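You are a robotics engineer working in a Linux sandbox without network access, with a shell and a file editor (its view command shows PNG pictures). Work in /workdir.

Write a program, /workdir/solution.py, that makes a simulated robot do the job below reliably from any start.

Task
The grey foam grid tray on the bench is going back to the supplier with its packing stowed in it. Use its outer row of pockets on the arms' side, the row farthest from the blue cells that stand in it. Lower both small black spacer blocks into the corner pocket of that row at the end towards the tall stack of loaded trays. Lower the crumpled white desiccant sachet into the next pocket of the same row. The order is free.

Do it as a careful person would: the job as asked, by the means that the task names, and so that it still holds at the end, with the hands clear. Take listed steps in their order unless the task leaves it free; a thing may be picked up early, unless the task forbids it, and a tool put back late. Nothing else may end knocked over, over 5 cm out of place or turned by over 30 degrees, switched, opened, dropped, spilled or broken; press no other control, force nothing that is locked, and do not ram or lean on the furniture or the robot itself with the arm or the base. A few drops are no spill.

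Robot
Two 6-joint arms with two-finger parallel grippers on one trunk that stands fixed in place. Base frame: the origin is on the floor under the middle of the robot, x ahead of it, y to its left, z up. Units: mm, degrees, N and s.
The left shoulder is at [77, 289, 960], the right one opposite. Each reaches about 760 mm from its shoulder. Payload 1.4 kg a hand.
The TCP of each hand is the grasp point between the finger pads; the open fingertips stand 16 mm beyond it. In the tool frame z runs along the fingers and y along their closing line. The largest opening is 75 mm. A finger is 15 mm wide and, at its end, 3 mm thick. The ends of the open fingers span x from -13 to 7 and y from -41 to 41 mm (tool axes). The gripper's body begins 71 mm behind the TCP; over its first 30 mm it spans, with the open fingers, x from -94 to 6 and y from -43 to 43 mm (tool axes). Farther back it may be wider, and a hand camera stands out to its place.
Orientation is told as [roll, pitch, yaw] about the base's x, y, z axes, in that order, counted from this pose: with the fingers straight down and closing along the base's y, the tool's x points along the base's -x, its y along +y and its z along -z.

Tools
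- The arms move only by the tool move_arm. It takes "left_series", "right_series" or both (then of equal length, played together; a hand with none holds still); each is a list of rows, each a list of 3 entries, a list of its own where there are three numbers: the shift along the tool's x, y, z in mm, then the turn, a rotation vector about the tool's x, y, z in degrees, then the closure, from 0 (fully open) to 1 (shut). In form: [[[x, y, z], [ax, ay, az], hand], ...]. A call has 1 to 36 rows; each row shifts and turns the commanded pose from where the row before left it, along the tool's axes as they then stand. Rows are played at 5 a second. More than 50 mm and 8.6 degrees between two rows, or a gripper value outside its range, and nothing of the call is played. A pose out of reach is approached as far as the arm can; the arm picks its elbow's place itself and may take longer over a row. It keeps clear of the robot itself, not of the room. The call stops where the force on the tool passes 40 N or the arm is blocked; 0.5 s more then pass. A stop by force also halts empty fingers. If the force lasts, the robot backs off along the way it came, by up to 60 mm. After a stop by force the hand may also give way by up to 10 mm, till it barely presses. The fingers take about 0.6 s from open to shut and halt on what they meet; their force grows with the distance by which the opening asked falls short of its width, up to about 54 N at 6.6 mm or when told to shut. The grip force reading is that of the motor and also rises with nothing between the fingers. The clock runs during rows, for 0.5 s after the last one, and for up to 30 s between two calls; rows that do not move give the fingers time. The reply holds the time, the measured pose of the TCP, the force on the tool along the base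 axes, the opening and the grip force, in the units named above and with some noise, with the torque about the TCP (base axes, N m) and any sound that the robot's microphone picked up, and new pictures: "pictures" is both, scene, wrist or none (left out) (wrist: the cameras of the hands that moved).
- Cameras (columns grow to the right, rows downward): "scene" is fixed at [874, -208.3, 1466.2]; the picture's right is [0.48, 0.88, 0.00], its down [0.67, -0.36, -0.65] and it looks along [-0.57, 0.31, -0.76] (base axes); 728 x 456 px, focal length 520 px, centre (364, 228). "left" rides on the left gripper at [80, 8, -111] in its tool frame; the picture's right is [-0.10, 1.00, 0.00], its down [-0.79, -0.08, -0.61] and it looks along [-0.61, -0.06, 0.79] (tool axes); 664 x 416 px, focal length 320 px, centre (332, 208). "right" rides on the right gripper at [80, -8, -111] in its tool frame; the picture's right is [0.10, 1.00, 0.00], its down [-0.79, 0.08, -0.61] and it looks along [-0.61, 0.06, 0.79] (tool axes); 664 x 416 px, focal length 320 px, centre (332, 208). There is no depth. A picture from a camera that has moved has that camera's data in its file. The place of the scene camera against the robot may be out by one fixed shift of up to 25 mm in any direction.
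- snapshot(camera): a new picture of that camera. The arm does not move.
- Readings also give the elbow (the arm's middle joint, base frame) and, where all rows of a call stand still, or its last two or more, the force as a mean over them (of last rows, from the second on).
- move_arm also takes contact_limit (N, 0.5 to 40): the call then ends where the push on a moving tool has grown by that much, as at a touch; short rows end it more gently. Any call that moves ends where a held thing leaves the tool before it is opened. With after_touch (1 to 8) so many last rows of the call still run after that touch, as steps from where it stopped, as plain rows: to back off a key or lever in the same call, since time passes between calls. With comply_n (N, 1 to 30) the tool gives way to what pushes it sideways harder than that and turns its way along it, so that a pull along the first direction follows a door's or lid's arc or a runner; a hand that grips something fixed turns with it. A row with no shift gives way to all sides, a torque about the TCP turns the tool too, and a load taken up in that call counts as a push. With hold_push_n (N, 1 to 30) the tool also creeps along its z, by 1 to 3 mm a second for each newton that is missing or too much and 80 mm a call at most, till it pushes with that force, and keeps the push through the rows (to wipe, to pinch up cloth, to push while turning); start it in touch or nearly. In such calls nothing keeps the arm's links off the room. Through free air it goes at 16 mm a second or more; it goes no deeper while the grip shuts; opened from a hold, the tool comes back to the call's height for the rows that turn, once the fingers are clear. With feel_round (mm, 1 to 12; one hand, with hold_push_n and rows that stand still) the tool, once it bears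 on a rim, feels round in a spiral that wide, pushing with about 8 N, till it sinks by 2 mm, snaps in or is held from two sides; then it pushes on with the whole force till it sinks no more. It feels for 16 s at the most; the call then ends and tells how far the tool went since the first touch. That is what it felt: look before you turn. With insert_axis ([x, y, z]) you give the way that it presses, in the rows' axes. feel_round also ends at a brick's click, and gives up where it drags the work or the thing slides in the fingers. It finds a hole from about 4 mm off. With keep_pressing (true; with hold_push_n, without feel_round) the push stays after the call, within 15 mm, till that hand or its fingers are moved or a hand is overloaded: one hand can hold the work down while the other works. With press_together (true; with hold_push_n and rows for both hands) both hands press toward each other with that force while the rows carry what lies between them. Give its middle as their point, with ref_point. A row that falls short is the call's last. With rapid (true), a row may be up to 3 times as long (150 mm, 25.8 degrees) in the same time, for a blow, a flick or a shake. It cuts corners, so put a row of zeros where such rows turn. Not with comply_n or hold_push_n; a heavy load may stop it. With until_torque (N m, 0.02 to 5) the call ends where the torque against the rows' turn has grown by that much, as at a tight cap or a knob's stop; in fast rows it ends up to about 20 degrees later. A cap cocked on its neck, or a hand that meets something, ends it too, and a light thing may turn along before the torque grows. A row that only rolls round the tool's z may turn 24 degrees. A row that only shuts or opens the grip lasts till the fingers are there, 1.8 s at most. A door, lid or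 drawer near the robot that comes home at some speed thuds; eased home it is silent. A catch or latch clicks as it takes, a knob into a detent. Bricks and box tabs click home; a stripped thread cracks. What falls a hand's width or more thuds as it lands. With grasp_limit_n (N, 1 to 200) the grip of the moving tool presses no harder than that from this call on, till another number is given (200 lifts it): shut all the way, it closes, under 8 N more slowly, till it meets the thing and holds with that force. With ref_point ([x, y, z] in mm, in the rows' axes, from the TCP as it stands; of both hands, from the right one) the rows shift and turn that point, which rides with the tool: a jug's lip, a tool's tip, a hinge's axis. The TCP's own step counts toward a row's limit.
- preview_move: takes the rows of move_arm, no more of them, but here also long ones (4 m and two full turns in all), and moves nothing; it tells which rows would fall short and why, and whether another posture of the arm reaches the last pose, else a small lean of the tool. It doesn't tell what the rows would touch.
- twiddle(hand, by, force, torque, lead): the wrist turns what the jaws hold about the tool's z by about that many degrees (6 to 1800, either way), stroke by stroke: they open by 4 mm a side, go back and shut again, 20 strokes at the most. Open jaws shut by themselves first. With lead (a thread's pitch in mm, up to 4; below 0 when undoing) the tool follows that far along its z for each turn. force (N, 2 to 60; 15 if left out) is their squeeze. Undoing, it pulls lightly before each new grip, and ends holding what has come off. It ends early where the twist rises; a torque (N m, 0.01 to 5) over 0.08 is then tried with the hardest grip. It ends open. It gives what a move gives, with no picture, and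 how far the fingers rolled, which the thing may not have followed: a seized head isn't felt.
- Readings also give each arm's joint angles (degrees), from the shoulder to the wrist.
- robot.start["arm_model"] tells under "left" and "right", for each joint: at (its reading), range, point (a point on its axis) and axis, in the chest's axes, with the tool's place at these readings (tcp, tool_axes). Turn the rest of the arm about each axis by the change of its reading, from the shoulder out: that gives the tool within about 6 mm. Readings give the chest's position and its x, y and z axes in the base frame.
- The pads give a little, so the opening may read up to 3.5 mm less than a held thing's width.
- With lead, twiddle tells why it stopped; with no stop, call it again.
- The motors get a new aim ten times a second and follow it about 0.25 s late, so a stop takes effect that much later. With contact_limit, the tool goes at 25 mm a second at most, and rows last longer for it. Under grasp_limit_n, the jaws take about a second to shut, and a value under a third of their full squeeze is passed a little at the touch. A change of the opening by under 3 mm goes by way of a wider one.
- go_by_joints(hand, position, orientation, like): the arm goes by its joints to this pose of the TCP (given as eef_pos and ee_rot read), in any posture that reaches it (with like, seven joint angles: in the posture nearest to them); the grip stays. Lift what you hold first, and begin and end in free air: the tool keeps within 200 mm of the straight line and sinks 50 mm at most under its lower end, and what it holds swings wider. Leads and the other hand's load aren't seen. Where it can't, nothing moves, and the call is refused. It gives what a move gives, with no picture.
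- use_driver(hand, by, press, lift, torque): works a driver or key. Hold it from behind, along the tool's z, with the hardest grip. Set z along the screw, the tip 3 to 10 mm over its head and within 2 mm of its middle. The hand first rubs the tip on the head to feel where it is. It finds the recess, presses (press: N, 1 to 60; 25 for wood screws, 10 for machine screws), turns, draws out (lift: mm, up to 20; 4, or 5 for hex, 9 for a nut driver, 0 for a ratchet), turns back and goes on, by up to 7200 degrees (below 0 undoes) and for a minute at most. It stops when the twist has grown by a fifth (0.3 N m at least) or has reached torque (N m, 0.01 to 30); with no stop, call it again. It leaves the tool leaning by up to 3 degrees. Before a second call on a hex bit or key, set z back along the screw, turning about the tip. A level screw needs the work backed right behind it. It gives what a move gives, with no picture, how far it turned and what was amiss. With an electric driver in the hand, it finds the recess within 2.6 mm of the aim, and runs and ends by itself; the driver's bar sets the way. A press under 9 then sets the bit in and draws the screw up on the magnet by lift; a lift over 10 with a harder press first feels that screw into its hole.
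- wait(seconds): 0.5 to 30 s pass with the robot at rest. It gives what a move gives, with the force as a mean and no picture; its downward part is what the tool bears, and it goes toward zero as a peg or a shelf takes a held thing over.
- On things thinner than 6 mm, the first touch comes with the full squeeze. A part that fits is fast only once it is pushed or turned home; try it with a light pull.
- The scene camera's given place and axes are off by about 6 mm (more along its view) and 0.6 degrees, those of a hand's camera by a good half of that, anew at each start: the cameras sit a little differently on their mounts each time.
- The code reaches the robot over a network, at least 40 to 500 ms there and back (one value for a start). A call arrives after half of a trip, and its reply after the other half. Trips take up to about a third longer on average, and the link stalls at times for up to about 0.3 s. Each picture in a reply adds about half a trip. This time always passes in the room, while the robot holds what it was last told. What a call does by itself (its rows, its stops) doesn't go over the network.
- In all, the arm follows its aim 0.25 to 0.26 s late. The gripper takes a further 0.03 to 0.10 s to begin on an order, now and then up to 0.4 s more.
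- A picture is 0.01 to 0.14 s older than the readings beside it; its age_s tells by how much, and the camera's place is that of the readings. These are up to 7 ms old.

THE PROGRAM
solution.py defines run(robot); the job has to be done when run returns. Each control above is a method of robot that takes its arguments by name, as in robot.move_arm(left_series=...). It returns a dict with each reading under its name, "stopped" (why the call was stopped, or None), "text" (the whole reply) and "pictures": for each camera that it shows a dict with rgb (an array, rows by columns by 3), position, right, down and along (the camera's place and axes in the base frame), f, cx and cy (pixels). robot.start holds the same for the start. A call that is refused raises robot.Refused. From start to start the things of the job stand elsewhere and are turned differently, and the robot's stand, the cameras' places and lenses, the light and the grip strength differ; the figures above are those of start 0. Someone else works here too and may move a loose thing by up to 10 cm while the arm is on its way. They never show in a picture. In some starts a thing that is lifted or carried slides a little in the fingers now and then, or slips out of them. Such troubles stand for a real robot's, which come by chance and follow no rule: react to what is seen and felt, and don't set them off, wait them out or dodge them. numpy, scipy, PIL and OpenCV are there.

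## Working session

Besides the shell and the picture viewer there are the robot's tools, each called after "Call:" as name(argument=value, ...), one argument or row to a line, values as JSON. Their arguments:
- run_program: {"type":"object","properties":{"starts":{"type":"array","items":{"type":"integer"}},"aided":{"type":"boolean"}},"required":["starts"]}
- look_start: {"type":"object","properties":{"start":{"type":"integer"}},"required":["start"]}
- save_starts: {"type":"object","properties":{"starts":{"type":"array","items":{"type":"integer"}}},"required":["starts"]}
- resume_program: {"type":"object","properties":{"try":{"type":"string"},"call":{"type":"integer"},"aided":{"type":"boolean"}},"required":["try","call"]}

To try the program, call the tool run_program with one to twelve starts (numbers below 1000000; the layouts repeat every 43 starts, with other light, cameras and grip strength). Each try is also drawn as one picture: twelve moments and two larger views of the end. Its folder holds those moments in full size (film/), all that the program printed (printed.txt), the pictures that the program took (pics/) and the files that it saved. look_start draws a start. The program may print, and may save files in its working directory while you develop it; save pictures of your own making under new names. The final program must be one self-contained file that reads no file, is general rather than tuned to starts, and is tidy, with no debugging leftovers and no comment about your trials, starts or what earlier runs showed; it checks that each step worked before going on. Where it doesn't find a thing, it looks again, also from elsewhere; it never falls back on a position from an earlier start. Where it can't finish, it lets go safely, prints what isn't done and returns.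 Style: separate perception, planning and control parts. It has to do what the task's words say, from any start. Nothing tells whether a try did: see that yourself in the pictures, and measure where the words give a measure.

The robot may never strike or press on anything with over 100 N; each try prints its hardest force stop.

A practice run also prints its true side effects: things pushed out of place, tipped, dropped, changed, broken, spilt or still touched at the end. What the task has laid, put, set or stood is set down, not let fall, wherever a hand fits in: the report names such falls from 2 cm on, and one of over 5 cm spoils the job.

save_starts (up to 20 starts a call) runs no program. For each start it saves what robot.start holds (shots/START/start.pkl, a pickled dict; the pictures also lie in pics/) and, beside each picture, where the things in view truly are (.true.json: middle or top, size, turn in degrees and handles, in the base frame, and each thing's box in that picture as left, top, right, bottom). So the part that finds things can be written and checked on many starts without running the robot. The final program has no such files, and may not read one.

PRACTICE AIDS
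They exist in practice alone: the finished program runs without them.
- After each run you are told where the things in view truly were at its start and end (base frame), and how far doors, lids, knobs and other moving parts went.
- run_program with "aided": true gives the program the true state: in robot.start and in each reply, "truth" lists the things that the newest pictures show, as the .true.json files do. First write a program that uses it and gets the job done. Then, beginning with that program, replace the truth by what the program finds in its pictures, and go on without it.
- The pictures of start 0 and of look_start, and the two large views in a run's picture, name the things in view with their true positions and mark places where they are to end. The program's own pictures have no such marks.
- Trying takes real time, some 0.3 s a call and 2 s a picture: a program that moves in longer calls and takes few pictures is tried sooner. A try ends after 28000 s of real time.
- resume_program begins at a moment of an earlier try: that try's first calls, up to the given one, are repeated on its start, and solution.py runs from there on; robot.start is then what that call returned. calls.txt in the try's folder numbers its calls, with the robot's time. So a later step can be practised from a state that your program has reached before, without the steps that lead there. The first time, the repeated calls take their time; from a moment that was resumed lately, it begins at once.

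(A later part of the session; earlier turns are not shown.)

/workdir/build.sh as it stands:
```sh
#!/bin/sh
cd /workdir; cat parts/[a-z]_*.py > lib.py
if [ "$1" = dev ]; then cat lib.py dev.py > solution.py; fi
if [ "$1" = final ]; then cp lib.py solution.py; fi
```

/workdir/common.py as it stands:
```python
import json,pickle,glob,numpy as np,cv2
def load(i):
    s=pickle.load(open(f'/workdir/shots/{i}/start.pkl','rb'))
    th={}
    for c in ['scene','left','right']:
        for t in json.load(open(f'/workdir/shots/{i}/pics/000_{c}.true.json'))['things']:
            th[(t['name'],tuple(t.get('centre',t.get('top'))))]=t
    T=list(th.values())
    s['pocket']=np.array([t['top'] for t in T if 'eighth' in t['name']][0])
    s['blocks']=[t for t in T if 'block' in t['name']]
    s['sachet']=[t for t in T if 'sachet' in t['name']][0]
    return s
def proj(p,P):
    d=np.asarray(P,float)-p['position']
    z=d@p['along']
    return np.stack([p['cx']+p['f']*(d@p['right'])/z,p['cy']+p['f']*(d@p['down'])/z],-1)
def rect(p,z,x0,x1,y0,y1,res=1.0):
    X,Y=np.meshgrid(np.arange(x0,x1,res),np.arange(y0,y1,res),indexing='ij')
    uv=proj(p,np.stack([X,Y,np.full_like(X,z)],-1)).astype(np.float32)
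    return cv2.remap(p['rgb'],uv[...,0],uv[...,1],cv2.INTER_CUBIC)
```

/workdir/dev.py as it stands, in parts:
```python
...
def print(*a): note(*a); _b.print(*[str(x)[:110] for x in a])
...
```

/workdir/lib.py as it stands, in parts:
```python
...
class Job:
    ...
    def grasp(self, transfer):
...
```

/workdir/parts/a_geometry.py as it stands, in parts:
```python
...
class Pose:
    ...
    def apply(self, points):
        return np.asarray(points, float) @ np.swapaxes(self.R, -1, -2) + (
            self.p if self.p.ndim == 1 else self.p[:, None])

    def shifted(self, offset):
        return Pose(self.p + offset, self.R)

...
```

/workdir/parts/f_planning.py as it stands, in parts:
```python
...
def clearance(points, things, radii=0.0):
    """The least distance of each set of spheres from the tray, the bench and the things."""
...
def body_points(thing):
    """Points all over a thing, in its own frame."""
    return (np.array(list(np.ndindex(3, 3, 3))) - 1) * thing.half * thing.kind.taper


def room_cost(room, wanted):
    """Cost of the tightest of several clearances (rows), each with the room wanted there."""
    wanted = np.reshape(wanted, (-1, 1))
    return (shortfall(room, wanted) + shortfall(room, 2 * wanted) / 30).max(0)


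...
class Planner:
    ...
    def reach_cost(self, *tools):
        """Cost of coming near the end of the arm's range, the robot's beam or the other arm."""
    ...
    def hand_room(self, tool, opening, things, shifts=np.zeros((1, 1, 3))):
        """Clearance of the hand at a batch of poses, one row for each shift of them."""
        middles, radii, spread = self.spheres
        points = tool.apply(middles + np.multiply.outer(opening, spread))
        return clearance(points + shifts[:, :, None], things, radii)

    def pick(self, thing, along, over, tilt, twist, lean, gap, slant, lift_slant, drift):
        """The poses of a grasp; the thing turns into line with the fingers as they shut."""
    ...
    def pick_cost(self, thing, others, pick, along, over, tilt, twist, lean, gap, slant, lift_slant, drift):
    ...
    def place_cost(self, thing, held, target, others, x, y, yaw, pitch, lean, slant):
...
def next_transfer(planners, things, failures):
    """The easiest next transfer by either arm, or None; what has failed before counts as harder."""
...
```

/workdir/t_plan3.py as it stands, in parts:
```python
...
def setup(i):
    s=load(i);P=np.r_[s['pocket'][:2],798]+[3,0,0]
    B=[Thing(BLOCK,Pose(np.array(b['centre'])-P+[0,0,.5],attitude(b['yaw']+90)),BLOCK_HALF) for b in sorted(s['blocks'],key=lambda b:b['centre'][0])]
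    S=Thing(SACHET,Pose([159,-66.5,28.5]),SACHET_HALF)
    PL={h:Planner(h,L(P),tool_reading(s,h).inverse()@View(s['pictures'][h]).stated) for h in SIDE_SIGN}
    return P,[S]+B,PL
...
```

```bash
cd /workdir && cat parts/a_geometry.py parts/d_things.py
```

```text
"""Stow two spacer blocks and a desiccant sachet in the front row of a foam tray.

The tray is the measuring reference: every picture is registered against its
pocket grid, which gives the true place of the camera and so of the hand.  All
things and all plans are kept in the tray frame, whose origin is the middle of
the corner pocket at rim height, with x along the pockets (away from the arms),
y along the row (away from the stack) and z up.  Units: mm, degrees, N.

Parts: geometry, perception, planning, control, and the job itself.
"""
from dataclasses import dataclass

import cv2
import numpy as np
from scipy.spatial.transform import Rotation

# ======================================================================
# Geometry: dimensions of the parts, poses, arm kinematics
# ======================================================================

PITCH = np.array([209.3, 124.6])            # pocket spacing along x and y
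GRID = (4, 8)                               # rows that matter, pockets a row
POCKET_HALF = np.array([89.0, 38.0])
POCKET_DEPTH = 54.0
MOUTH_HALF = np.array([92.7, 41.4])         # upper edge of the bevel round a pocket
TRAY_CORNER = np.array([-133.7, -88.2])
TRAY_SIZE = np.array([1300.0, 1046.6])
TRAY_HEIGHT = 98.0
RIM_ABOVE_FLOOR = 798.0
SLOT_CENTRE = np.array([159.0, -66.5])      # hand slot in the tray's side rim
SLOT_HALF = np.array([55.0, 12.5])
SLOT_DEPTH = 19.0
BLOCK_HALF = np.array([35.0, 17.5, 13.5])
SACHET_HALF = np.array([57.0, 25.0, 47.5])

FULL_OPENING = 75.0
FINGER_FRONT = 6.0                          # tool x of the fingers' flat side
FINGER_PROFILE = np.array([                 # tool z, thickness, tool x of the back
    (15, 2.2, -4), (10, 3.7, -11), (0, 5.0, -17), (-12, 7.7, -27), (-25, 12.7, -33),
    (-36, 17.7, -44), (-46, 21.6, -75), (-56, 25.3, -88), (-70, 26.0, -88)])
BEAM = ((50.0, 0.0, 812.0), (122.0, 450.0, 48.0))           # carries the arms: middle and half size in the base frame
PARKED_ARM = ((145.0, 390.0, 1080.0), (155.0, 140.0, 220.0))    # the left one; the right one is its mirror image
PARKED_HAND = (233.0, 445.0, 1030.0)
FINGERS_DOWN = np.diag([-1.0, 1.0, -1.0])
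UP = np.array([0.0, 0.0, 1.0])
SIDE_SIGN = {"right": -1.0, "left": 1.0}


def rotation(vector):
    """Matrix of a rotation vector in degrees."""
    return Rotation.from_rotvec(np.array(vector, float), degrees=True).as_matrix()


def rotation_vector(matrix):
    return Rotation.from_matrix(matrix).as_rotvec(degrees=True)


def attitude(yaw, tilt=0.0, lean=0.0):
    """Turn about z, lean about the new x, then tilt the underside forwards."""
    angles = np.stack(np.broadcast_arrays(yaw, lean, -np.asarray(tilt, float)), -1)
    return Rotation.from_euler("ZXY", angles, degrees=True).as_matrix()


def unit(vectors):
    return vectors / np.maximum(np.linalg.norm(vectors, axis=-1, keepdims=True), 1e-9)


def turn(matrices, vectors):
    return np.einsum("...ij,...j->...i", matrices, vectors)


class Pose:
    """A position and a rotation matrix, or a whole batch of them."""

    def __init__(self, p=(0.0, 0.0, 0.0), R=None):
        self.p = np.array(p, float)
        self.R = np.eye(3) if R is None else np.array(R, float)

    def __matmul__(self, other):
        return Pose(self.p + turn(self.R, other.p), self.R @ other.R)

    def __getitem__(self, index):
        return Pose(self.p[index], self.R[index])

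    def inverse(self):
        back = np.swapaxes(self.R, -1, -2)
        return Pose(-turn(back, self.p), back)

    def apply(self, points):
        return np.asarray(points, float) @ np.swapaxes(self.R, -1, -2) + (
            self.p if self.p.ndim == 1 else self.p[:, None])

    def shifted(self, offset):
        return Pose(self.p + offset, self.R)

    def nudged(self, change):
        """Shift by change[:3] and turn in place by the rotation vector change[3:]."""
        return Pose(self.p + change[..., :3], rotation(change[..., 3:]) @ self.R)

    def change_to(self, other):
        """The nudge that leads from this pose to the other."""
        spin = rotation_vector(other.R @ np.swapaxes(self.R, -1, -2))
        return np.concatenate([other.p - self.p, spin], -1)


def stack_poses(poses):
    return Pose([pose.p for pose in poses], [pose.R for pose in poses])


def tool_reading(reply, side):
    """The tool's pose in the base frame as the motors tell it."""
    angles = Rotation.from_euler("xyz", reply[side + "_ee_rot"], degrees=True)
    return Pose(reply[side + "_eef_pos"], angles.as_matrix() @ FINGERS_DOWN)


def box_corners(half):
    return np.array([(x, y, z) for x in (-1, 1) for y in (-1, 1) for z in (-1, 1)]) * half


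@dataclass(eq=False)
class Kind:
    """One kind of thing to stow, and how it is held."""

    name: str
    count: int
    pocket: np.ndarray          # middle of the pocket that it belongs in
    taper: np.ndarray           # its corners, as parts of those of its box
    force: float
    widths: tuple               # openings of a sound grip, as parts of its width
    grip_low: tuple             # bounds of a grip: along it, over its middle, tilt
    grip_high: tuple
    play: float                 # room wanted round it where it is set down


BLOCK = Kind("spacer block", 2, np.zeros(2), np.ones(3), 48.0, (0.84, 1.12), (-34, -2, -20), (25, 20, 65), 6.0)
SACHET = Kind("desiccant sachet", 1, PITCH * (0, 1), np.array([0.92, 0.3, 1.0]), 18.0, (0.3, 1.1),
              (-40, 0, 0), (25, 28, 88), 12.0)
KINDS = (SACHET, BLOCK)


@dataclass(eq=False)
class Thing:
    """A box-like thing; its x is the axis that will lie along a pocket, its z is up."""

    kind: Kind
    pose: Pose
    half: np.ndarray
    quality: float = 0.0        # how well a picture bore it out
    fallen: bool = False        # it slipped out of the fingers, and has yet to be set down properly

    def at(self, pose, quality=0.0):
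        return Thing(self.kind, pose, self.half, quality)

    def corners(self):
        return self.pose.apply(box_corners(self.half))

    def near(self, other, distance):
        """Whether the two lie within about this distance of each other all over."""
        return np.linalg.norm(self.corners() - other.corners(), axis=1).max() < distance

    def stowed(self):
        return bool((np.abs(self.pose.p[:2] - self.kind.pocket) < POCKET_HALF).all() and self.pose.p[2] < 10)


def pocket_offset(points):
    """The middle of the pocket nearest to each point, and the point's offset from it."""
    middle = np.maximum(np.round(points[..., :2] / PITCH), 0) * PITCH
    return middle, points[..., :2] - middle


def over_tray(points):
    return (points[..., :2] > TRAY_CORNER).all(-1)


class Kinematics:
    """Closed-form model of one arm, in the base frame.

    Joints: waist, shoulder, elbow, wrist pitch, wrist swing, roll (degrees, with
    the elbow at zero when straight).
    """

    UPPER, FORE, WRIST = 264.0, 252.2, 74.0
    SHOULDER_OFFSET = 20.0
    WRIST_CENTRE = np.array([-43.4, 0.0, -166.5])       # in the tool frame
    LOW = np.array([-100.0, -80.0, 0.0, -70.0, -84.0, -114.0])
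    HIGH = np.array([100.0, 114.0, 155.0, 97.5, 84.0, 114.0])

    def __init__(self, side):
        self.base = np.array([60.0, 300.0 * SIDE_SIGN[side], 960.0])

    def joints(self, tool):
        """Joint angles, and how far (about mm) the pose lies inside the arm's range."""
        centre = tool.p + turn(tool.R, self.WRIST_CENTRE) - self.base
        waist = np.arctan2(centre[..., 1], centre[..., 0])
        outward = np.stack([np.cos(waist), np.sin(waist), 0 * waist], -1)
        normal = np.cross(UP, outward)
        along, across = tool.R[..., 2], tool.R[..., 0]
        swing = np.clip((along * normal).sum(-1), -1, 1)
        link = unit(along - swing[..., None] * normal)
        wrist = centre - self.WRIST * link
        radius, height = (wrist * outward).sum(-1) - self.SHOULDER_OFFSET, wrist[..., 2]
        span = np.hypot(radius, height)
        cosine = (span ** 2 - self.UPPER ** 2 - self.FORE ** 2) / (2 * self.UPPER * self.FORE)
        elbow = np.arccos(np.clip(cosine, -1, 1))
        shoulder = np.arctan2(radius, height) - np.arctan2(
            self.FORE * np.sin(elbow), self.UPPER + self.FORE * cosine.clip(-1, 1))
        pitch = np.arctan2((link * outward).sum(-1), link[..., 2]) % (2 * np.pi) - shoulder - elbow
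        under = np.cross(normal, link)
        roll = np.arctan2((np.cross(under, across) * along).sum(-1), (under * across).sum(-1))
        angles = np.degrees(np.stack([waist, shoulder, elbow, pitch, np.arcsin(swing), roll], -1))
        slack = np.minimum(self.HIGH - angles, angles - self.LOW + [0, 0, 90, 0, 0, 0]).min(-1)
        return angles, np.minimum(self.UPPER + self.FORE - 3.0 - span, 2.0 * slack)

    def chain(self, angles):
        """Tool pose, with a point on each joint's axis and the axes themselves."""
        waist, shoulder, elbow, pitch, swing, roll = np.moveaxis(np.radians(angles), -1, 0)[..., None]
        outward = np.concatenate([np.cos(waist), np.sin(waist), 0 * waist], -1)
        normal = np.cross(UP, outward)

        def direction(angle):
            return outward * np.sin(angle) + UP * np.cos(angle)

        at_shoulder = self.base + self.SHOULDER_OFFSET * outward
        at_elbow = at_shoulder + self.UPPER * direction(shoulder)
        at_wrist = at_elbow + self.FORE * direction(shoulder + elbow)
        link = direction(shoulder + elbow + pitch)
        centre = at_wrist + self.WRIST * link
        along = link * np.cos(swing) + normal * np.sin(swing)
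        under = np.cross(normal, link)
        across = under * np.cos(roll) + np.cross(along, under) * np.sin(roll)
        axes = np.stack([across, np.cross(along, across), along], -1)
        points = np.stack([self.base + 0 * centre, at_shoulder, at_elbow, at_wrist, centre, centre], -2)
        pivots = np.stack([UP + 0 * centre, normal, normal, normal, -under, along], -2)
        return Pose(centre - turn(axes, self.WRIST_CENTRE), axes), points, pivots

    def jacobian(self, angles):
        """The nudge of the tool for each degree of each joint (columns)."""
        tool, points, axes = self.chain(angles)
        return np.hstack([np.radians(np.cross(axes, tool.p - points)), axes]).T


def box_edge_table():
    """Middle, direction and the two adjoining face normals of a unit box's edges."""
    axes = np.eye(3)
    table = [(a * axes[j] + b * axes[k], axes[i], a * axes[j], b * axes[k])
             for i, j, k in ((0, 1, 2), (1, 2, 0), (2, 0, 1)) for a in (-1, 1) for b in (-1, 1)]
    return [np.array(column) for column in zip(*table)]


BOX_EDGES = box_edge_table()
SURE, LIKELY, PRESENT = 0.8, 0.6, 0.36      # fits that do for a new find, a doubtful one, a thing just set down
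EDGE_ROUNDING = 1.0         # by how much a block's rounded edges draw its outline in
BLOCK_FACES = ((BLOCK_HALF, 0.0), (BLOCK_HALF[[0, 2, 1]], 0.08), (BLOCK_HALF[[2, 1, 0]], 0.12))
RESTING_SPREAD = (8.0, 8.0, 2.0, 1.0, 1.0, 10.0)        # how far a block may be from where it is thought
STOWED_SPREAD = (4.0, 4.0, 1.0, 0.5, 0.5, 4.0)
CLOSE_SPREAD = (6.0, 6.0, 2.5, 1.0, 1.0, 4.0)
HELD_SPREAD = (6.0, 1.0, 5.0, 2.0, 8.0, 2.0)


def box_outline(pose, half, eye, pieces):
    """The edges of a box that show from `eye`, cut into pieces.

    Returns their middles, half runs, directions to the brighter side, and whether they
    are creases between the top and a side rather than part of the silhouette.
    """
    middle, run, first, second = BOX_EDGES
    half = half - EDGE_ROUNDING
    back = np.swapaxes(pose.R, -1, -2)
    local_eye = turn(back, eye - pose.p)[..., None, :]
    sight = unit(local_eye - middle * half)
    facing = np.stack([(sight * first).sum(-1), (sight * second).sum(-1)])
    crease = (facing > 0.12).all(0) & (middle[:, 2] > 0)
    shown = crease | ((facing[0] > 0) != (facing[1] > 0))
    order = np.argsort(~shown, axis=-1, kind="stable")[..., :8]
    shown, crease = (np.take_along_axis(flags, order, -1) for flags in (shown, crease))
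    middle, run = middle[order] * half, run[order] * half * shown[..., None]
    bright = unit(np.cross(run, local_eye - middle))
    bright *= np.sign((bright * np.where(crease[..., None], UP, middle)).sum(-1, keepdims=True))
    places = (2 * np.arange(pieces) + 1.0) / pieces - 1
    points = np.concatenate([middle + place * run for place in places], -2)
    runs, bright = (np.concatenate([vectors] * pieces, -2) @ back for vectors in (run / pieces, bright))
    return pose.apply(points), runs, bright, np.concatenate([crease] * pieces, -1)


def hidden_by_tray(points, eye):
    """Whether the tray stands between points and the eye."""
    rise = np.maximum(eye[2] - points[..., 2:], 1e-6)
    run = (eye - points) * np.clip(-points[..., 2:] / rise, 0, 1)
    middle, _ = pocket_offset(points)
    through_mouth = (np.abs((points + run)[..., :2] - middle) < MOUTH_HALF - 1.5).all(-1)
    across_top = over_tray(points + run + 2.0) | over_tray(points + run / 2 + 2.0)
    return (points[..., 2] < 0) & np.where(over_tray(points), ~through_mouth, across_top)


def hidden_by_things(points, eye, things):
    """Whether any of the things stands between points and the eye."""
    hidden = np.zeros(points.shape[:-1], bool)
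    for thing in things:
        start, end = ((p - thing.pose.p) @ thing.pose.R for p in (eye, points))
        run = np.where(np.abs(end - start) < 1e-6, 1e-6, end - start)
        low, high = (-thing.half - 2 - start) / run, (thing.half + 2 - start) / run
        entry, leave = np.minimum(low, high).max(-1), np.maximum(low, high).min(-1)
        hidden |= (entry < leave) & (entry < 1.6) & (leave > 0)
    return hidden


def in_sight(view, points, others):
    eye = view.pose.p
    return view.sees(view.project(points)) & ~hidden_by_tray(points, eye) & ~hidden_by_things(points, eye, others)


def outline_fit(view, pose, half, others, margin, pieces):
    """How well block poses explain sharp edges round a dark patch; 1 at best."""
    points, runs, bright, _ = box_outline(pose, half, view.pose.p, pieces)
    darker, lighter = (view.sample(view.shade, view.project(points + s * margin * bright)) for s in (-1, 1))
    contrast = np.clip((lighter - darker) / 0.25, -1, 1)
    evidence = np.maximum(contrast, -0.6 * contrast)
    length = np.linalg.norm(np.cross(runs, unit(points - view.pose.p)), axis=-1)
    weight = in_sight(view, points + margin * bright, others) * length / length.sum(-1, keepdims=True)
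    return (weight * evidence).sum(-1) / np.maximum(weight.sum(-1), 0.7)


def top_flaws(view, pose, half, others):
    """How much speaks against an even, dark, colourless top at block poses; 0 at best."""
    top = pose.apply(np.array([(x, y, 1) for x in (-0.6, 0, 0.6) for y in (-0.5, 0.5)]) * half)
    shown, pixels = in_sight(view, top, others), view.project(top)
    shade, tint = view.sample(view.shade, pixels), view.sample(view.tint, pixels)

    def mean(values):
        return (values * shown).sum(-1) / np.maximum(shown.sum(-1), 1)

    uneven = np.clip((mean(np.abs(shade - mean(shade)[..., None])) - 0.07) / 0.2, 0, 1)
    pale = np.clip((mean(shade - view.white + 0.35)) / 0.4, 0, 1)
    coloured = np.clip((np.abs(mean(tint)) - 0.06) / 0.15, 0, 1)
    return uneven + pale + coloured


def fit_outline(view, block, others, spread, reaches):
    """Draw a block onto its edges in the picture, within a spread along its own axes."""
    frame = np.kron(np.eye(2), block.pose.R)
    covariance = frame @ np.diag(np.square(spread)) @ frame.T
    change = np.zeros(6)
    for reach in reaches:
        pose = block.pose.nudged(change)
        points, runs, bright, crease = box_outline(pose, block.half, view.pose.p, 5)
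        edges = Edges(points, 0.8 * runs, bright, crease)[in_sight(view, points, others)]
        change = align(view, edges.moved(block.pose @ pose.inverse()), block.pose.p, covariance, [reach], change).change
    pose = block.pose.nudged(change)
    pixel = np.linalg.norm(pose.p - view.pose.p) / view.focal
    return block.at(pose, float(outline_fit(view, pose, block.half, others, 1.0 + 1.3 * pixel, 6)))


def fit_block(view, block, others, spread=RESTING_SPREAD, reaches=(7, 5, 3, 2)):
    """Fit a block's outline, and judge its top as well."""
    block = fit_outline(view, block, others, spread, reaches)
    return block.at(block.pose, block.quality - float(top_flaws(view, block.pose, block.half, others)))


def resting_places(xs, ys, half):
    """Poses in which a block with these half sizes can rest on the bench or the tray."""
    x, y, yaw = (grid.ravel() for grid in np.meshgrid(xs, ys, np.arange(-90.0, 90.0, 15.0)))
    flat = Pose(np.stack([x, y, 0 * x + half[2]], 1), attitude(yaw))
    reach = np.abs(flat.R[:, :2]) @ half
    offset = np.abs(pocket_offset(flat.p)[1])
    in_pocket = (offset + reach < POCKET_HALF + 6).all(1)
    beside = (flat.p[:, :2] + reach < TRAY_CORNER + 6).any(1)
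    on_top = over_tray(flat.p) & ~(offset + reach / 2 < POCKET_HALF).all(1)
    levels = ((beside, -TRAY_HEIGHT), (in_pocket, -POCKET_DEPTH), (on_top, 0.0))
    return Pose(np.vstack([flat.p[chosen] + level * UP for chosen, level in levels]),
                np.vstack([flat.R[chosen] for chosen, _ in levels]))


def find_blocks(view, low, high, others=(), count=2):
    """The best block-like things whose middles lie between two corners, best first."""
    xs, ys = (np.arange(a, b + 1.0, 7.0) for a, b in zip(low, high))
    candidates = []
    for half, handicap in BLOCK_FACES:
        poses = resting_places(xs, ys, half)
        tops = poses.p + half[2] * UP
        pixels = view.project(tops)
        dark = (view.sample(view.shade, pixels) < view.white - 0.2) & (np.abs(view.sample(view.tint, pixels)) < 0.12)
        poses = poses[dark & in_sight(view, tops, others)]
        scores = outline_fit(view, poses, half, others, 5.0, 2) - top_flaws(view, poses, half, others)
        for _ in range(4 + 3 * count):
            if not len(scores) or scores.max() < 0.3:
                break
            best = poses[scores.argmax()]
            block = fit_block(view, Thing(BLOCK, best, half), others)
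            block.quality -= handicap
            candidates.append(block)
            scores[np.linalg.norm(poses.p - best.p, axis=1) < 13] = -1
    found = []
    for block in sorted(candidates, key=lambda block: -block.quality):
        apart = all(np.linalg.norm(block.pose.p - other.pose.p) > 26 for other in (*others, *found))
        if apart and not hidden_by_things(block.pose.p, view.pose.p, found):
            found.append(block)
    return found[:count]


def sachet_fit(view, pose, others):
    """How well sachet poses explain a bluish, printed patch in grey surroundings; about 1 at best."""
    size = SACHET_HALF + [3.0, -1.0, 4.0]
    sight = unit(turn(np.swapaxes(pose.R, -1, -2), view.pose.p - pose.p) / size)
    first = unit(np.cross(sight, [0.6, 0.7, 0.4]))
    angles = np.linspace(0, 2 * np.pi, 20, endpoint=False)[:, None]
    ring = (np.cos(angles) * first[..., None, :] + np.sin(angles) * np.cross(sight, first)[..., None, :]) * size
    inside = pose.apply(np.concatenate([ring * part for part in (0.25, 0.55, 0.85)], -2))
    outside = pose.apply(ring + 11.0 * unit(ring))
    means = []
    for points in (outside, inside):
        pixels = view.project(points)
        shown = in_sight(view, points, others) & (view.sample(view.cells, pixels) < 0.01)
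        tint = view.sample(view.tint, pixels) * shown
        means.append(np.clip(tint, -0.01, 0.08).sum(-1) / np.maximum(shown.sum(-1), 0.45 * shown.shape[-1]))
    printed = np.clip((tint.max(-1) - 0.05) / 0.06, 0, 1)
    return printed * (means[1] - means[0]) / 0.06


def sachet_places(low, high):
    """Poses in which the sachet can stand in its slot or a pocket, or lie on the tray or the bench."""
    height, thickness = SACHET_HALF[2], SACHET_HALF[1]
    places = [(*SLOT_CENTRE, height - SLOT_DEPTH, 0, 0, 0)]
    for x in np.arange(low[0], high[0], 8.0):
        for y in PITCH[1] * np.arange(3):
            if abs(pocket_offset(np.array([x, y]))[1][0]) < POCKET_HALF[0] - 45 and x > -POCKET_HALF[0]:
                places += [(x, y + shift, height - POCKET_DEPTH, 0, 0, lean)
                           for shift in (-12, -6, 0, 6, 12) for lean in (-20, 0, 20)]
        for y in np.arange(low[1], high[1], 8.0):
            level = 0.0 if over_tray(np.array([x, y])) else -TRAY_HEIGHT
            places += [(x, y, level + thickness, yaw, 0, 90) for yaw in (0, 90)]
    places = np.array(places)
    return Pose(places[:, :3], attitude(*places[:, 3:].T))


def find_sachet(view, low, high, others):
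    """The most sachet-like thing whose middle lies between two corners, in a list."""
    poses = sachet_places(low, high)
    within = ((poses.p[:, :2] >= low) & (poses.p[:, :2] <= high)).all(1)
    poses = poses[within & (view.sample(view.tint, view.project(poses.p + 12 * UP)) > 0.015)]
    if not len(poses.p):
        return []
    lying = np.abs(poses.R[:, 2, 1]) > 0.7
    scores = sachet_fit(view, poses, others) - 0.1 * lying
    return [Thing(SACHET, poses[scores.argmax()], SACHET_HALF, float(scores.max()))]


def find_things(view, kind, low, high, others, count):
    if kind is SACHET:
        return find_sachet(view, low, high, others)
    return find_blocks(view, low, high, others, count)


def refind(view, thing, others):
    """A known thing as a new view shows it, in its place or near by; None if it does not."""
    least = PRESENT if thing.stowed() else LIKELY
    if thing.kind is SACHET:
        same, enough = thing.at(thing.pose, float(sachet_fit(view, thing.pose, others))), 0.5
    elif thing.stowed():
        same, enough = fit_block(view, thing, others, STOWED_SPREAD, (5, 3, 2)), PRESENT
    else:
        same, enough = fit_block(view, thing, others, RESTING_SPREAD, (11, 7, 5, 3, 2)), SURE
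    if same.quality > enough:
        return same
    near_by = find_things(view, thing.kind, thing.pose.p[:2] - 30, thing.pose.p[:2] + 30, others, 1)
    candidates = [other for other in near_by if other.quality > LIKELY] + [same] * (same.quality > least)
    return max(candidates, key=lambda candidate: candidate.quality, default=None)


def refind_ahead(view, thing, others, shaded):
    """A thing ahead of the fingers, perhaps in the hand's shadow; None if it is not there."""
    if thing.kind is SACHET:
        return thing if sachet_fit(view, thing.pose, others) > 0.2 else None
    seen = fit_outline(view, thing, others, CLOSE_SPREAD, (11, 7, 5, 3, 2)) if shaded else refind(view, thing, others)
    return seen if seen is not None and seen.quality > 0.5 and seen.near(thing, 16.0) else None


def refind_in_hand(view, load, mount):
    """A held thing in the tool frame, as the hand's camera shows it."""
    if load.kind is not BLOCK:
        return load
    tool = view.pose @ mount.inverse()
    seen = fit_outline(view, load.at(tool @ load.pose), (), HELD_SPREAD, (15, 11, 7, 5, 3, 2))
    return load.at(tool.inverse() @ seen.pose, seen.quality) if seen.quality > 0.55 else load
```

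```bash
cd /workdir && cat t_brk.py t_plan3.py; (OMP_NUM_THREADS=1 python3 t_brk.py 3 5 27 11 13)
```

```text
from t_plan3 import *
np.set_printoptions(precision=1)
def brk(t,others,pl):
    pk=t.pick; v=t.variables
    P=pl.place(t.thing,pk.held,t.target,*v[9:])
    T=pl.locator.tray_pose()
    b=lambda p: Pose(p.p[None],p.R[None])
    print('    slack look,hover,grasp,lift,above,release',np.array([pl.joints(p)[1] for p in (pk.hover.shifted(pl.LOOKOUT),pk.hover,pk.grasp,pk.lifted,P.above,P.release)]),'open %.0f'%pk.opening)
    ap=np.multiply.outer([0,.14,.32,.6,1.],(pk.hover.p-pk.grasp.p)[None])
    print('    room approach others',pl.hand_room(b(pk.grasp),np.array([pk.opening]),others,ap).ravel(),'with thing',pl.hand_room(b(pk.grasp),np.array([pk.opening]),others+[t.thing],ap).ravel(),'place',pl.hand_room(b(P.release),2*t.thing.half[1]+7,others).ravel(),'hover',pk.hover.p,'joints',pl.joints(pk.grasp)[0])
for i in map(int,sys.argv[1:]):
    P,things,PL=setup(i); print(i,P)
    for n in range(6):
        t=next_transfer(PL,things,[])
        if t is None: break
        k=min(things,key=lambda x:np.linalg.norm(x.pose.p-t.thing.pose.p))
        x,y,yaw=t.variables[9:12]
        tag='S' if k.kind is SACHET else 'rim' if t.target is SIDE_RIM else 'far' if t.target is FAR_END else 'near'
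        print('  ',tag,t.side,'%.0f'%t.cost,k.pose.p[:2],t.variables.round()+0)
        if t.cost>7: brk(t,[o for o in things if o is not k],PL[t.side])
        k.pose=Pose([x,t.target.y+y,t.target.floor+k.half[2]],attitude(yaw))
from lib import *
from common import load
import sys,time
np.set_printoptions(suppress=True,linewidth=200,precision=0)
class L:
    def __init__(s,p): s.p=p
    def tray_pose(s): return Pose([*s.p[:2],798])
def setup(i):
    s=load(i);P=np.r_[s['pocket'][:2],798]+[3,0,0]
    B=[Thing(BLOCK,Pose(np.array(b['centre'])-P+[0,0,.5],attitude(b['yaw']+90)),BLOCK_HALF) for b in sorted(s['blocks'],key=lambda b:b['centre'][0])]
    S=Thing(SACHET,Pose([159,-66.5,28.5]),SACHET_HALF)
    PL={h:Planner(h,L(P),tool_reading(s,h).inverse()@View(s['pictures'][h]).stated) for h in SIDE_SIGN}
    return P,[S]+B,PL
if __name__=='__main__':
  for i in (map(int,sys.argv[2:]) if sys.argv[2:] else range(int(sys.argv[1]),43,2)):
    P,things,PL=setup(i); out='%2d %s'%(i,P[:2]); t0=time.time(); det=''
    for n in range(6):
        t=next_transfer(PL,things,[])
        if t is None: break
        k=min(things,key=lambda x:np.linalg.norm(x.pose.p-t.thing.pose.p))
        x,y,yaw=t.variables[9:12]
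        tag='S' if k.kind is SACHET else 'rim' if t.target is SIDE_RIM else 'far' if t.target is FAR_END else 'near'
        out+=' | %s %s %.0f'%(tag,t.side[0],t.cost)
        if t.cost>11: det+='\n        %s %s %s'%(tag,k.pose.p[:2],t.variables.round()+0)
        k.pose=Pose([x,t.target.y+y,t.target.floor+k.half[2]],attitude(yaw))
    print(out,'OK' if all(k.stowed() for k in things) else 'STUCK','%.0fs'%(time.time()-t0),det,flush=True)
3 [581.  13. 798.]
   S right 21 [159.  -66.5] [-19.  15.  66.   8. -14.  12.  -3.   7.   0.  -9.   0.   0.   0.   2.   7.]
    slack look,hover,grasp,lift,above,release [77.4 94.5 17.2  9.3 28.2 28.8] open 75
    room approach others [ 4.5  8.8 13.5 21.9 34.8] with thing [ 4.5  5.6  7.6 11.  33.8] place [5.4] hover [ 51.2 -69.9  76.1] joints [ 25.8  72.4  32.2  10.7 -21.8  -4.9]
   far left 8 [-129. -143.] [-21.   9.  48.   5.   6.   9.   9.  11.   0.  39.  -1.   3. -11.  -5.  11.]
    slack look,hover,grasp,lift,above,release [78.7 78.7 92.9 91.6 21.3 21. ] open 55
    room approach others [ 4.7  8.8 20.1 39.1 85.7] with thing [ 4.7  6.2 20.1 39.1 85.7] place [3.9] hover [-236.2  -96.2   45. ] joints [-53.6  59.3  74.8   1.6  20.9 -12.1]
   near right 8 [  20. -141.] [ -4.  13.  15.   1.  10.   9.  -5.   1.   0. -41.   2.  -1.  10.   4.   9.]
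    slack look,hover,grasp,lift,above,release [12.8 39.6 15.5 12.8 13.9 19.3] open 54
    room approach others [ 5.1  7.2 12.1 17.9 37.8] with thing [ 5.1  7.2 12.1 17.9 37.8] place [3.9] hover [ -30.5 -129.9   45. ] joints [16.1 74.2 30.8 58.4 -6.3 55.2]
5 [595.  13. 798.]
   S right 24 [159.  -66.5] [-19.  16.  68.   9. -13.  13.  -3.   8.   0.  -3.   2.   2.   1.   0.   0.]
    slack look,hover,grasp,lift,above,release [78.7 93.7 12.5  8.3 22.4 26.2] open 75
    room approach others [ 4.6  6.9 11.4 18.8 29.7] with thing [ 4.6  6.8  8.3 11.5 29.7] place [4.7] hover [ 49.8 -72.7  74. ] joints [ 24.9  75.2  28.2   9.1 -19.8  -5.6]
   far right 8 [  54. -153.] [-22.  10.  52.   0.   0.  10.   3.  14.   0.  37.   2.  -3. -12.   6.  11.]
    slack look,hover,grasp,lift,above,release [107.6  93.1  97.3 112.7  10.5   9.6] open 55
    room approach others [ 9.1 11.8 11.9 22.8 43.3] with thing [ 9.1  9.8 11.9 22.8 43.3] place [3.7] hover [ -95.1 -153.8   38.2] joints [ 19.   61.9  72.7  -4.8 -14.6  11.9]
   near right 4 [ -39. -145.] [-16.  12.  35.   0.   0.  11.  -3.   9.   0. -43.   2.  -3.  -6.   5.   0.]
27 [607. -37. 798.]
   S right 21 [159.  -66.5] [-20.  13.  65.   8. -14.  11.  -1.   7.   0. -11.   0.   0.   3.   1.  -3.]
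    slack look,hover,grasp,lift,above,release [74.3 91.7 12.6  7.6 49.4 57. ] open 75
    room approach others [ 4.7  9.3 14.4 23.7 37.8] with thing [ 4.7  5.5  7.8 11.1 33.6] place [5.] hover [ 51.6 -69.3  77.7] joints [ 20.3  74.3  28.2  12.6 -17.   -7.1]
   far right 8 [ -48. -131.] [-21.  10.  49.   1.   5.   9.   6.   0.   0.  38.   1.  -2. -11.   5.   9.]
    slack look,hover,grasp,lift,above,release [ 71.2  52.3 100.7 111.3  16.   17.1] open 53
    room approach others [ 5.2 10.  19.  33.1 69.3] with thing [ 5.2  7.3 19.  33.1 69.3] place [3.5] hover [-176.4 -164.    45. ] joints [ 14.5  48.9 101.9 -19.7  -0.4   6.4]
   near right 6 [  68. -135.] [ -7.  10.  36.   6.   6.   8.   5.  11.   0. -43.   0.   0.  -6.   0.  -1.]
11 [609.  63. 798.]
   S right 37 [159.  -66.5] [-24.  12.  83.  11. -19.  11.  12.   4.   0. -10.   1.   9.  -2.  -2.   6.]
    slack look,hover,grasp,lift,above,release [86.3 77.6  7.3  7.5 22.8 13.5] open 75
    room approach others [11.6 14.9 18.2 20.5 26.3] with thing [ 3.7  5.   6.  10.5 26.3] place [4.8] hover [ 44.8 -73.1  70.3] joints [ 28.8  84.7  23.  -10.3 -20.5 -16.5]
   far left 5 [-171. -136.] [-4. 13. 29. -2. -2. 11. -2. 11.  1. 37.  0.  0.  9.  0.  9.]
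   near right 10 [  38. -143.] [-18.  12.  44.   9.   2.   8.   9.  20.   0. -41.   2.  -2.  -8.   5.  10.]
    slack look,hover,grasp,lift,above,release [ 96.  121.3  52.7  79.9  10.9  13.7] open 55
    room approach others [ 5.1  6.   8.5 23.9 44. ] with thing [ 5.1  5.8  8.5 23.9 44. ] place [3.6] hover [ -63.4 -149.7   45. ] joints [ 23.7  67.6  53.7  16.3 -13.9  17.1]
13 [621.  13. 798.]
   S right 37 [159.  -66.5] [-20.  18.  76.  12. -17.  11.   3.   9.   0.  -7.   0.   3.   1.  -1.   9.]
    slack look,hover,grasp,lift,above,release [84.6 93.9  7.4 10.4 34.2 25.1] open 75
    room approach others [14.4 17.1 21.1 25.6 33.1] with thing [ 3.7  5.3  6.1 12.3 33.1] place [7.3] hover [ 48.1 -76.4  73.3] joints [ 23.6  80.8  23.1   0.3 -15.2 -13.8]
   rim right 2 [-106. -146.] [  5.  11.  19.  -1.   4.   9.   7.  -9.   0. -70.  -1.   1.   5.   3.   2.]
   far left 9 [-70.  -65.7] [-25.   8.  54.   1.   0.  10.   0.  -3.   0.  36.  -2.   3. -14.  -7.  14.]
    slack look,hover,grasp,lift,above,release [82.5 86.6 76.6 75.2 11.6  7.1] open 56
    room approach others [ 8.3 16.  25.9 41.4 70.1] with thing [ 8.3 10.  11.7 32.7 69.5] place [3.9] hover [-172.1  -68.6   77.1] joints [-45.   52.4  64.5  19.7  36.  -31.5]
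   near right 22 [  84. -141.] [ -9.  11.  42.  19.  12.   5.   7.   6.   0. -44.   0.   0.  -7.   0.   2.]
    slack look,hover,grasp,lift,above,release [64.  87.4  8.3 16.1  8.4 19.6] open 53
    room approach others [ 3.1  4.5 10.6 26.1 48.8] with thing [ 3.1  4.2 10.6 26.1 48.8] place [3.2] hover [ -13.9 -150.9   45. ] joints [15.6 81.8 24.1 31.7 -8.8 27.1]
```

```bash
cd /workdir && diff <(sed -n '/def pick_cost/,/def place(/p' parts_old4/f_planning.py) <(sed -n '/def pick_cost/,/def place(/p' parts/f_planning.py); cat > t_terms.py <<'EOF'
from t_plan3 import *
np.set_printoptions(precision=1)
def terms(t,others,pl):
    v=t.variables[:,None]; thing=t.thing; pick=pl.pick(thing,*v[:9])
    along, over, tilt, twist, lean, gap, slant, lift_slant, drift=v[:9]
    approach = np.multiply.outer([0.0, 0.14, 0.32, 0.6, 1.0], pick.hover.p - pick.grasp.p)
    lift = np.multiply.outer([0.15, 0.35, 0.55, 0.75], pick.lifted.p - pick.grasp.p)
    body = (pick.grasp @ pick.held).apply(body_points(thing))
    print('   reach',pl.reach_cost(pick.hover.shifted(pl.LOOKOUT), pick.hover, pick.grasp, pick.lifted),
      'appr',room_cost(pl.hand_room(pick.grasp, pick.opening, [thing, *others], approach), [5, 6, 7, 9, 16]),
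      'lift hand',pl.hand_room(pick.grasp, 2 * thing.half[1], others, lift[:3]).ravel(),
      'lift body',clearance(body + lift[:, :, None], others).ravel(), room_cost(clearance(body + lift[:, :, None], others), [1, 4, 6, 8]),
      'tw',(twist ** 2 + lean ** 2) / 70,'pick',pl.pick_cost(thing,others,pick,*v[:9]),'place',pl.place_cost(thing,pick.held,t.target,others,*v[9:]))
for i in map(int,sys.argv[1:]):
    P,things,PL=setup(i); t=next_transfer(PL,things,[]); print(i,t.cost,t.variables.round())
    terms(t,[o for o in things if o is not t.known],PL[t.side])
EOF
OMP_NUM_THREADS=1 python3 t_terms.py 3 5 27 11 13 0 2
```

```text
1,3c1,3
<     def pick_cost(self, thing, others, pick, along, over, tilt, twist, lean, slant, lift_slant):
<         approach = np.multiply.outer([0.0, 0.2, 0.5, 1.0], pick.hover.p - pick.grasp.p)
<         lift = np.multiply.outer([0.15, 0.4, 0.7], pick.lifted.p - pick.grasp.p)
---
>     def pick_cost(self, thing, others, pick, along, over, tilt, twist, lean, gap, slant, lift_slant, drift):
>         approach = np.multiply.outer([0.0, 0.14, 0.32, 0.6, 1.0], pick.hover.p - pick.grasp.p)
>         lift = np.multiply.outer([0.15, 0.35, 0.55, 0.75], pick.lifted.p - pick.grasp.p)
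5,8c5,10
<         cost = self.reach_cost(pick.hover, pick.grasp, pick.lifted)
<         cost += room_cost(self.hand_room(pick.grasp, pick.opening, [thing, *others], approach), [5, 6, 8, 18])
<         cost += room_cost(self.hand_room(pick.grasp, 2 * thing.half[1], others, lift[1:2]), 8)
<         cost += room_cost(clearance(body + lift[:, :, None], others), [1, 4, 6])
---
>         cost = self.reach_cost(pick.hover.shifted(self.LOOKOUT), pick.hover, pick.grasp, pick.lifted)
>         cost += room_cost(self.hand_room(pick.grasp, pick.opening, [thing, *others], approach), [5, 6, 7, 9, 16])
>         cost += room_cost(self.hand_room(pick.grasp, 2 * thing.half[1], others, lift[:3]), [5, 7, 9])
>         cost += room_cost(clearance(body + lift[:, :, None], others), [1, 4, 6, 8])
>         seen = ((pick.hover @ self.mount).inverse() @ thing.pose).p
>         cost += 300 * shortfall(seen[..., 1] / seen[..., 2], -0.46)         # in the picture from the hover
11a14
>             overlap = thing.half[0] - np.abs(tip[0]) - thing.half[1] * np.abs(np.tan(np.radians(twist)))
13c16
<             cost += shortfall(thing.half[0] - np.abs(tip[0]), 13.0) + (along / 15) ** 2
---
>             cost += shortfall(overlap, 18.0) + shortfall(overlap, 26.0) / 30 + (along / 20) ** 2
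15a19
>         cost += 3.0 * (drift - 0.6 * (thing.pose.p[2] < -POCKET_DEPTH)) ** 2
18c22
<     def place(self, thing, held, x, y, yaw, pitch, lean, slant):
---
>     def place(self, thing, held, target, x, y, yaw, pitch, lean, slant):
3 21.47722600282902 [-19.  15.  66.   8. -14.  12.  -3.   7.   0.  -9.   0.  -0.  -0.   2.   7.]
   reach [0.8] appr [1.6] lift hand [ 7.7 15.6 25.1] lift body [-2.5  0.7  6.7 16.1] [12.6] tw [3.6] pick [21.] place [0.5]
5 24.299891025516853 [-19.  16.  68.   9. -13.  13.  -3.   8.   0.  -3.   2.   2.   1.   0.   0.]
   reach [0.9] appr [1.4] lift hand [ 6.5 11.2 19.8] lift body [-2.8  0.4  6.6 16.1] [14.9] tw [3.3] pick [23.7] place [0.6]
27 21.44771220338736 [-20.  13.  65.   8. -14.  11.  -1.   7.   0. -11.  -0.  -0.   3.   1.  -3.]
   reach [1.] appr [1.6] lift hand [ 8.1 16.  25.5] lift body [-2.4  0.7  6.7 16.1] [12.7] tw [3.5] pick [21.] place [0.5]
11 37.33316390726359 [-24.  12.  83.  11. -19.  11.  12.   4.   0. -10.   1.   9.  -2.  -2.   6.]
   reach [1.] appr [3.1] lift hand [13.5 11.3 11.6] lift body [-2.9 -0.   7.1 16.3] [18.3] tw [6.7] pick [35.1] place [2.3]
13 37.30383927372484 [-20.  18.  76.  12. -17.  11.   3.   9.   0.  -7.   0.   3.   1.  -1.   9.]
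   reach [1.] appr [2.9] lift hand [15.3 14.2 16.7] lift body [-3.2 -0.4  6.8 16.2] [21.8] tw [6.3] pick [36.9] place [0.4]
0 4.862009093411022 [-11.  14.  57.   0.  -0.  13.   3.  -0.   0.  -7.   0.  -0.   1.   0.   4.]
   reach [0.] appr [1.] lift hand [30.1 39.5 48.9] lift body [ 2.6  2.6  7.3 16.4] [3.1] tw [0.] pick [4.5] place [0.3]
2 4.877790693221183 [-12.  12.  56.  -0.   0.  13.   0.   0.   0.   1.   0.   2.  -1.   1.   6.]
   reach [0.] appr [1.] lift hand [29.9 39.3 48.7] lift body [ 2.6  2.6  7.3 16.4] [3.1] tw [0.] pick [4.4] place [0.5]
```

```bash
cd /workdir && ./build.sh dev && python3 -c "import solution" && cat sb.py && ls runs | tail -3
```

```text
import sys,re
before=int(sys.argv[1]); after=int(sys.argv[2])
for d in sys.argv[3:]:
    L=[l.rstrip() for l in open(f'runs/{d}/log.txt') if not re.match(r'\s+(look|fix|close spacer)',l)]
    print('=====',d); last=-1
    for i,l in enumerate(L):
        if l.startswith('Setback') and 'not where' not in l:
            pl=[x for x in L[:i] if x.startswith('PLAN')][-1]; print(re.sub(r' +',' ',pl)[:200])
            for k in range(max(i-before,last+1),min(i+after+1,len(L))): print(re.sub(r' +',' ',L[k])[:170]); last=k
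            print('--')
016_start21
016_start8
016_start9
```

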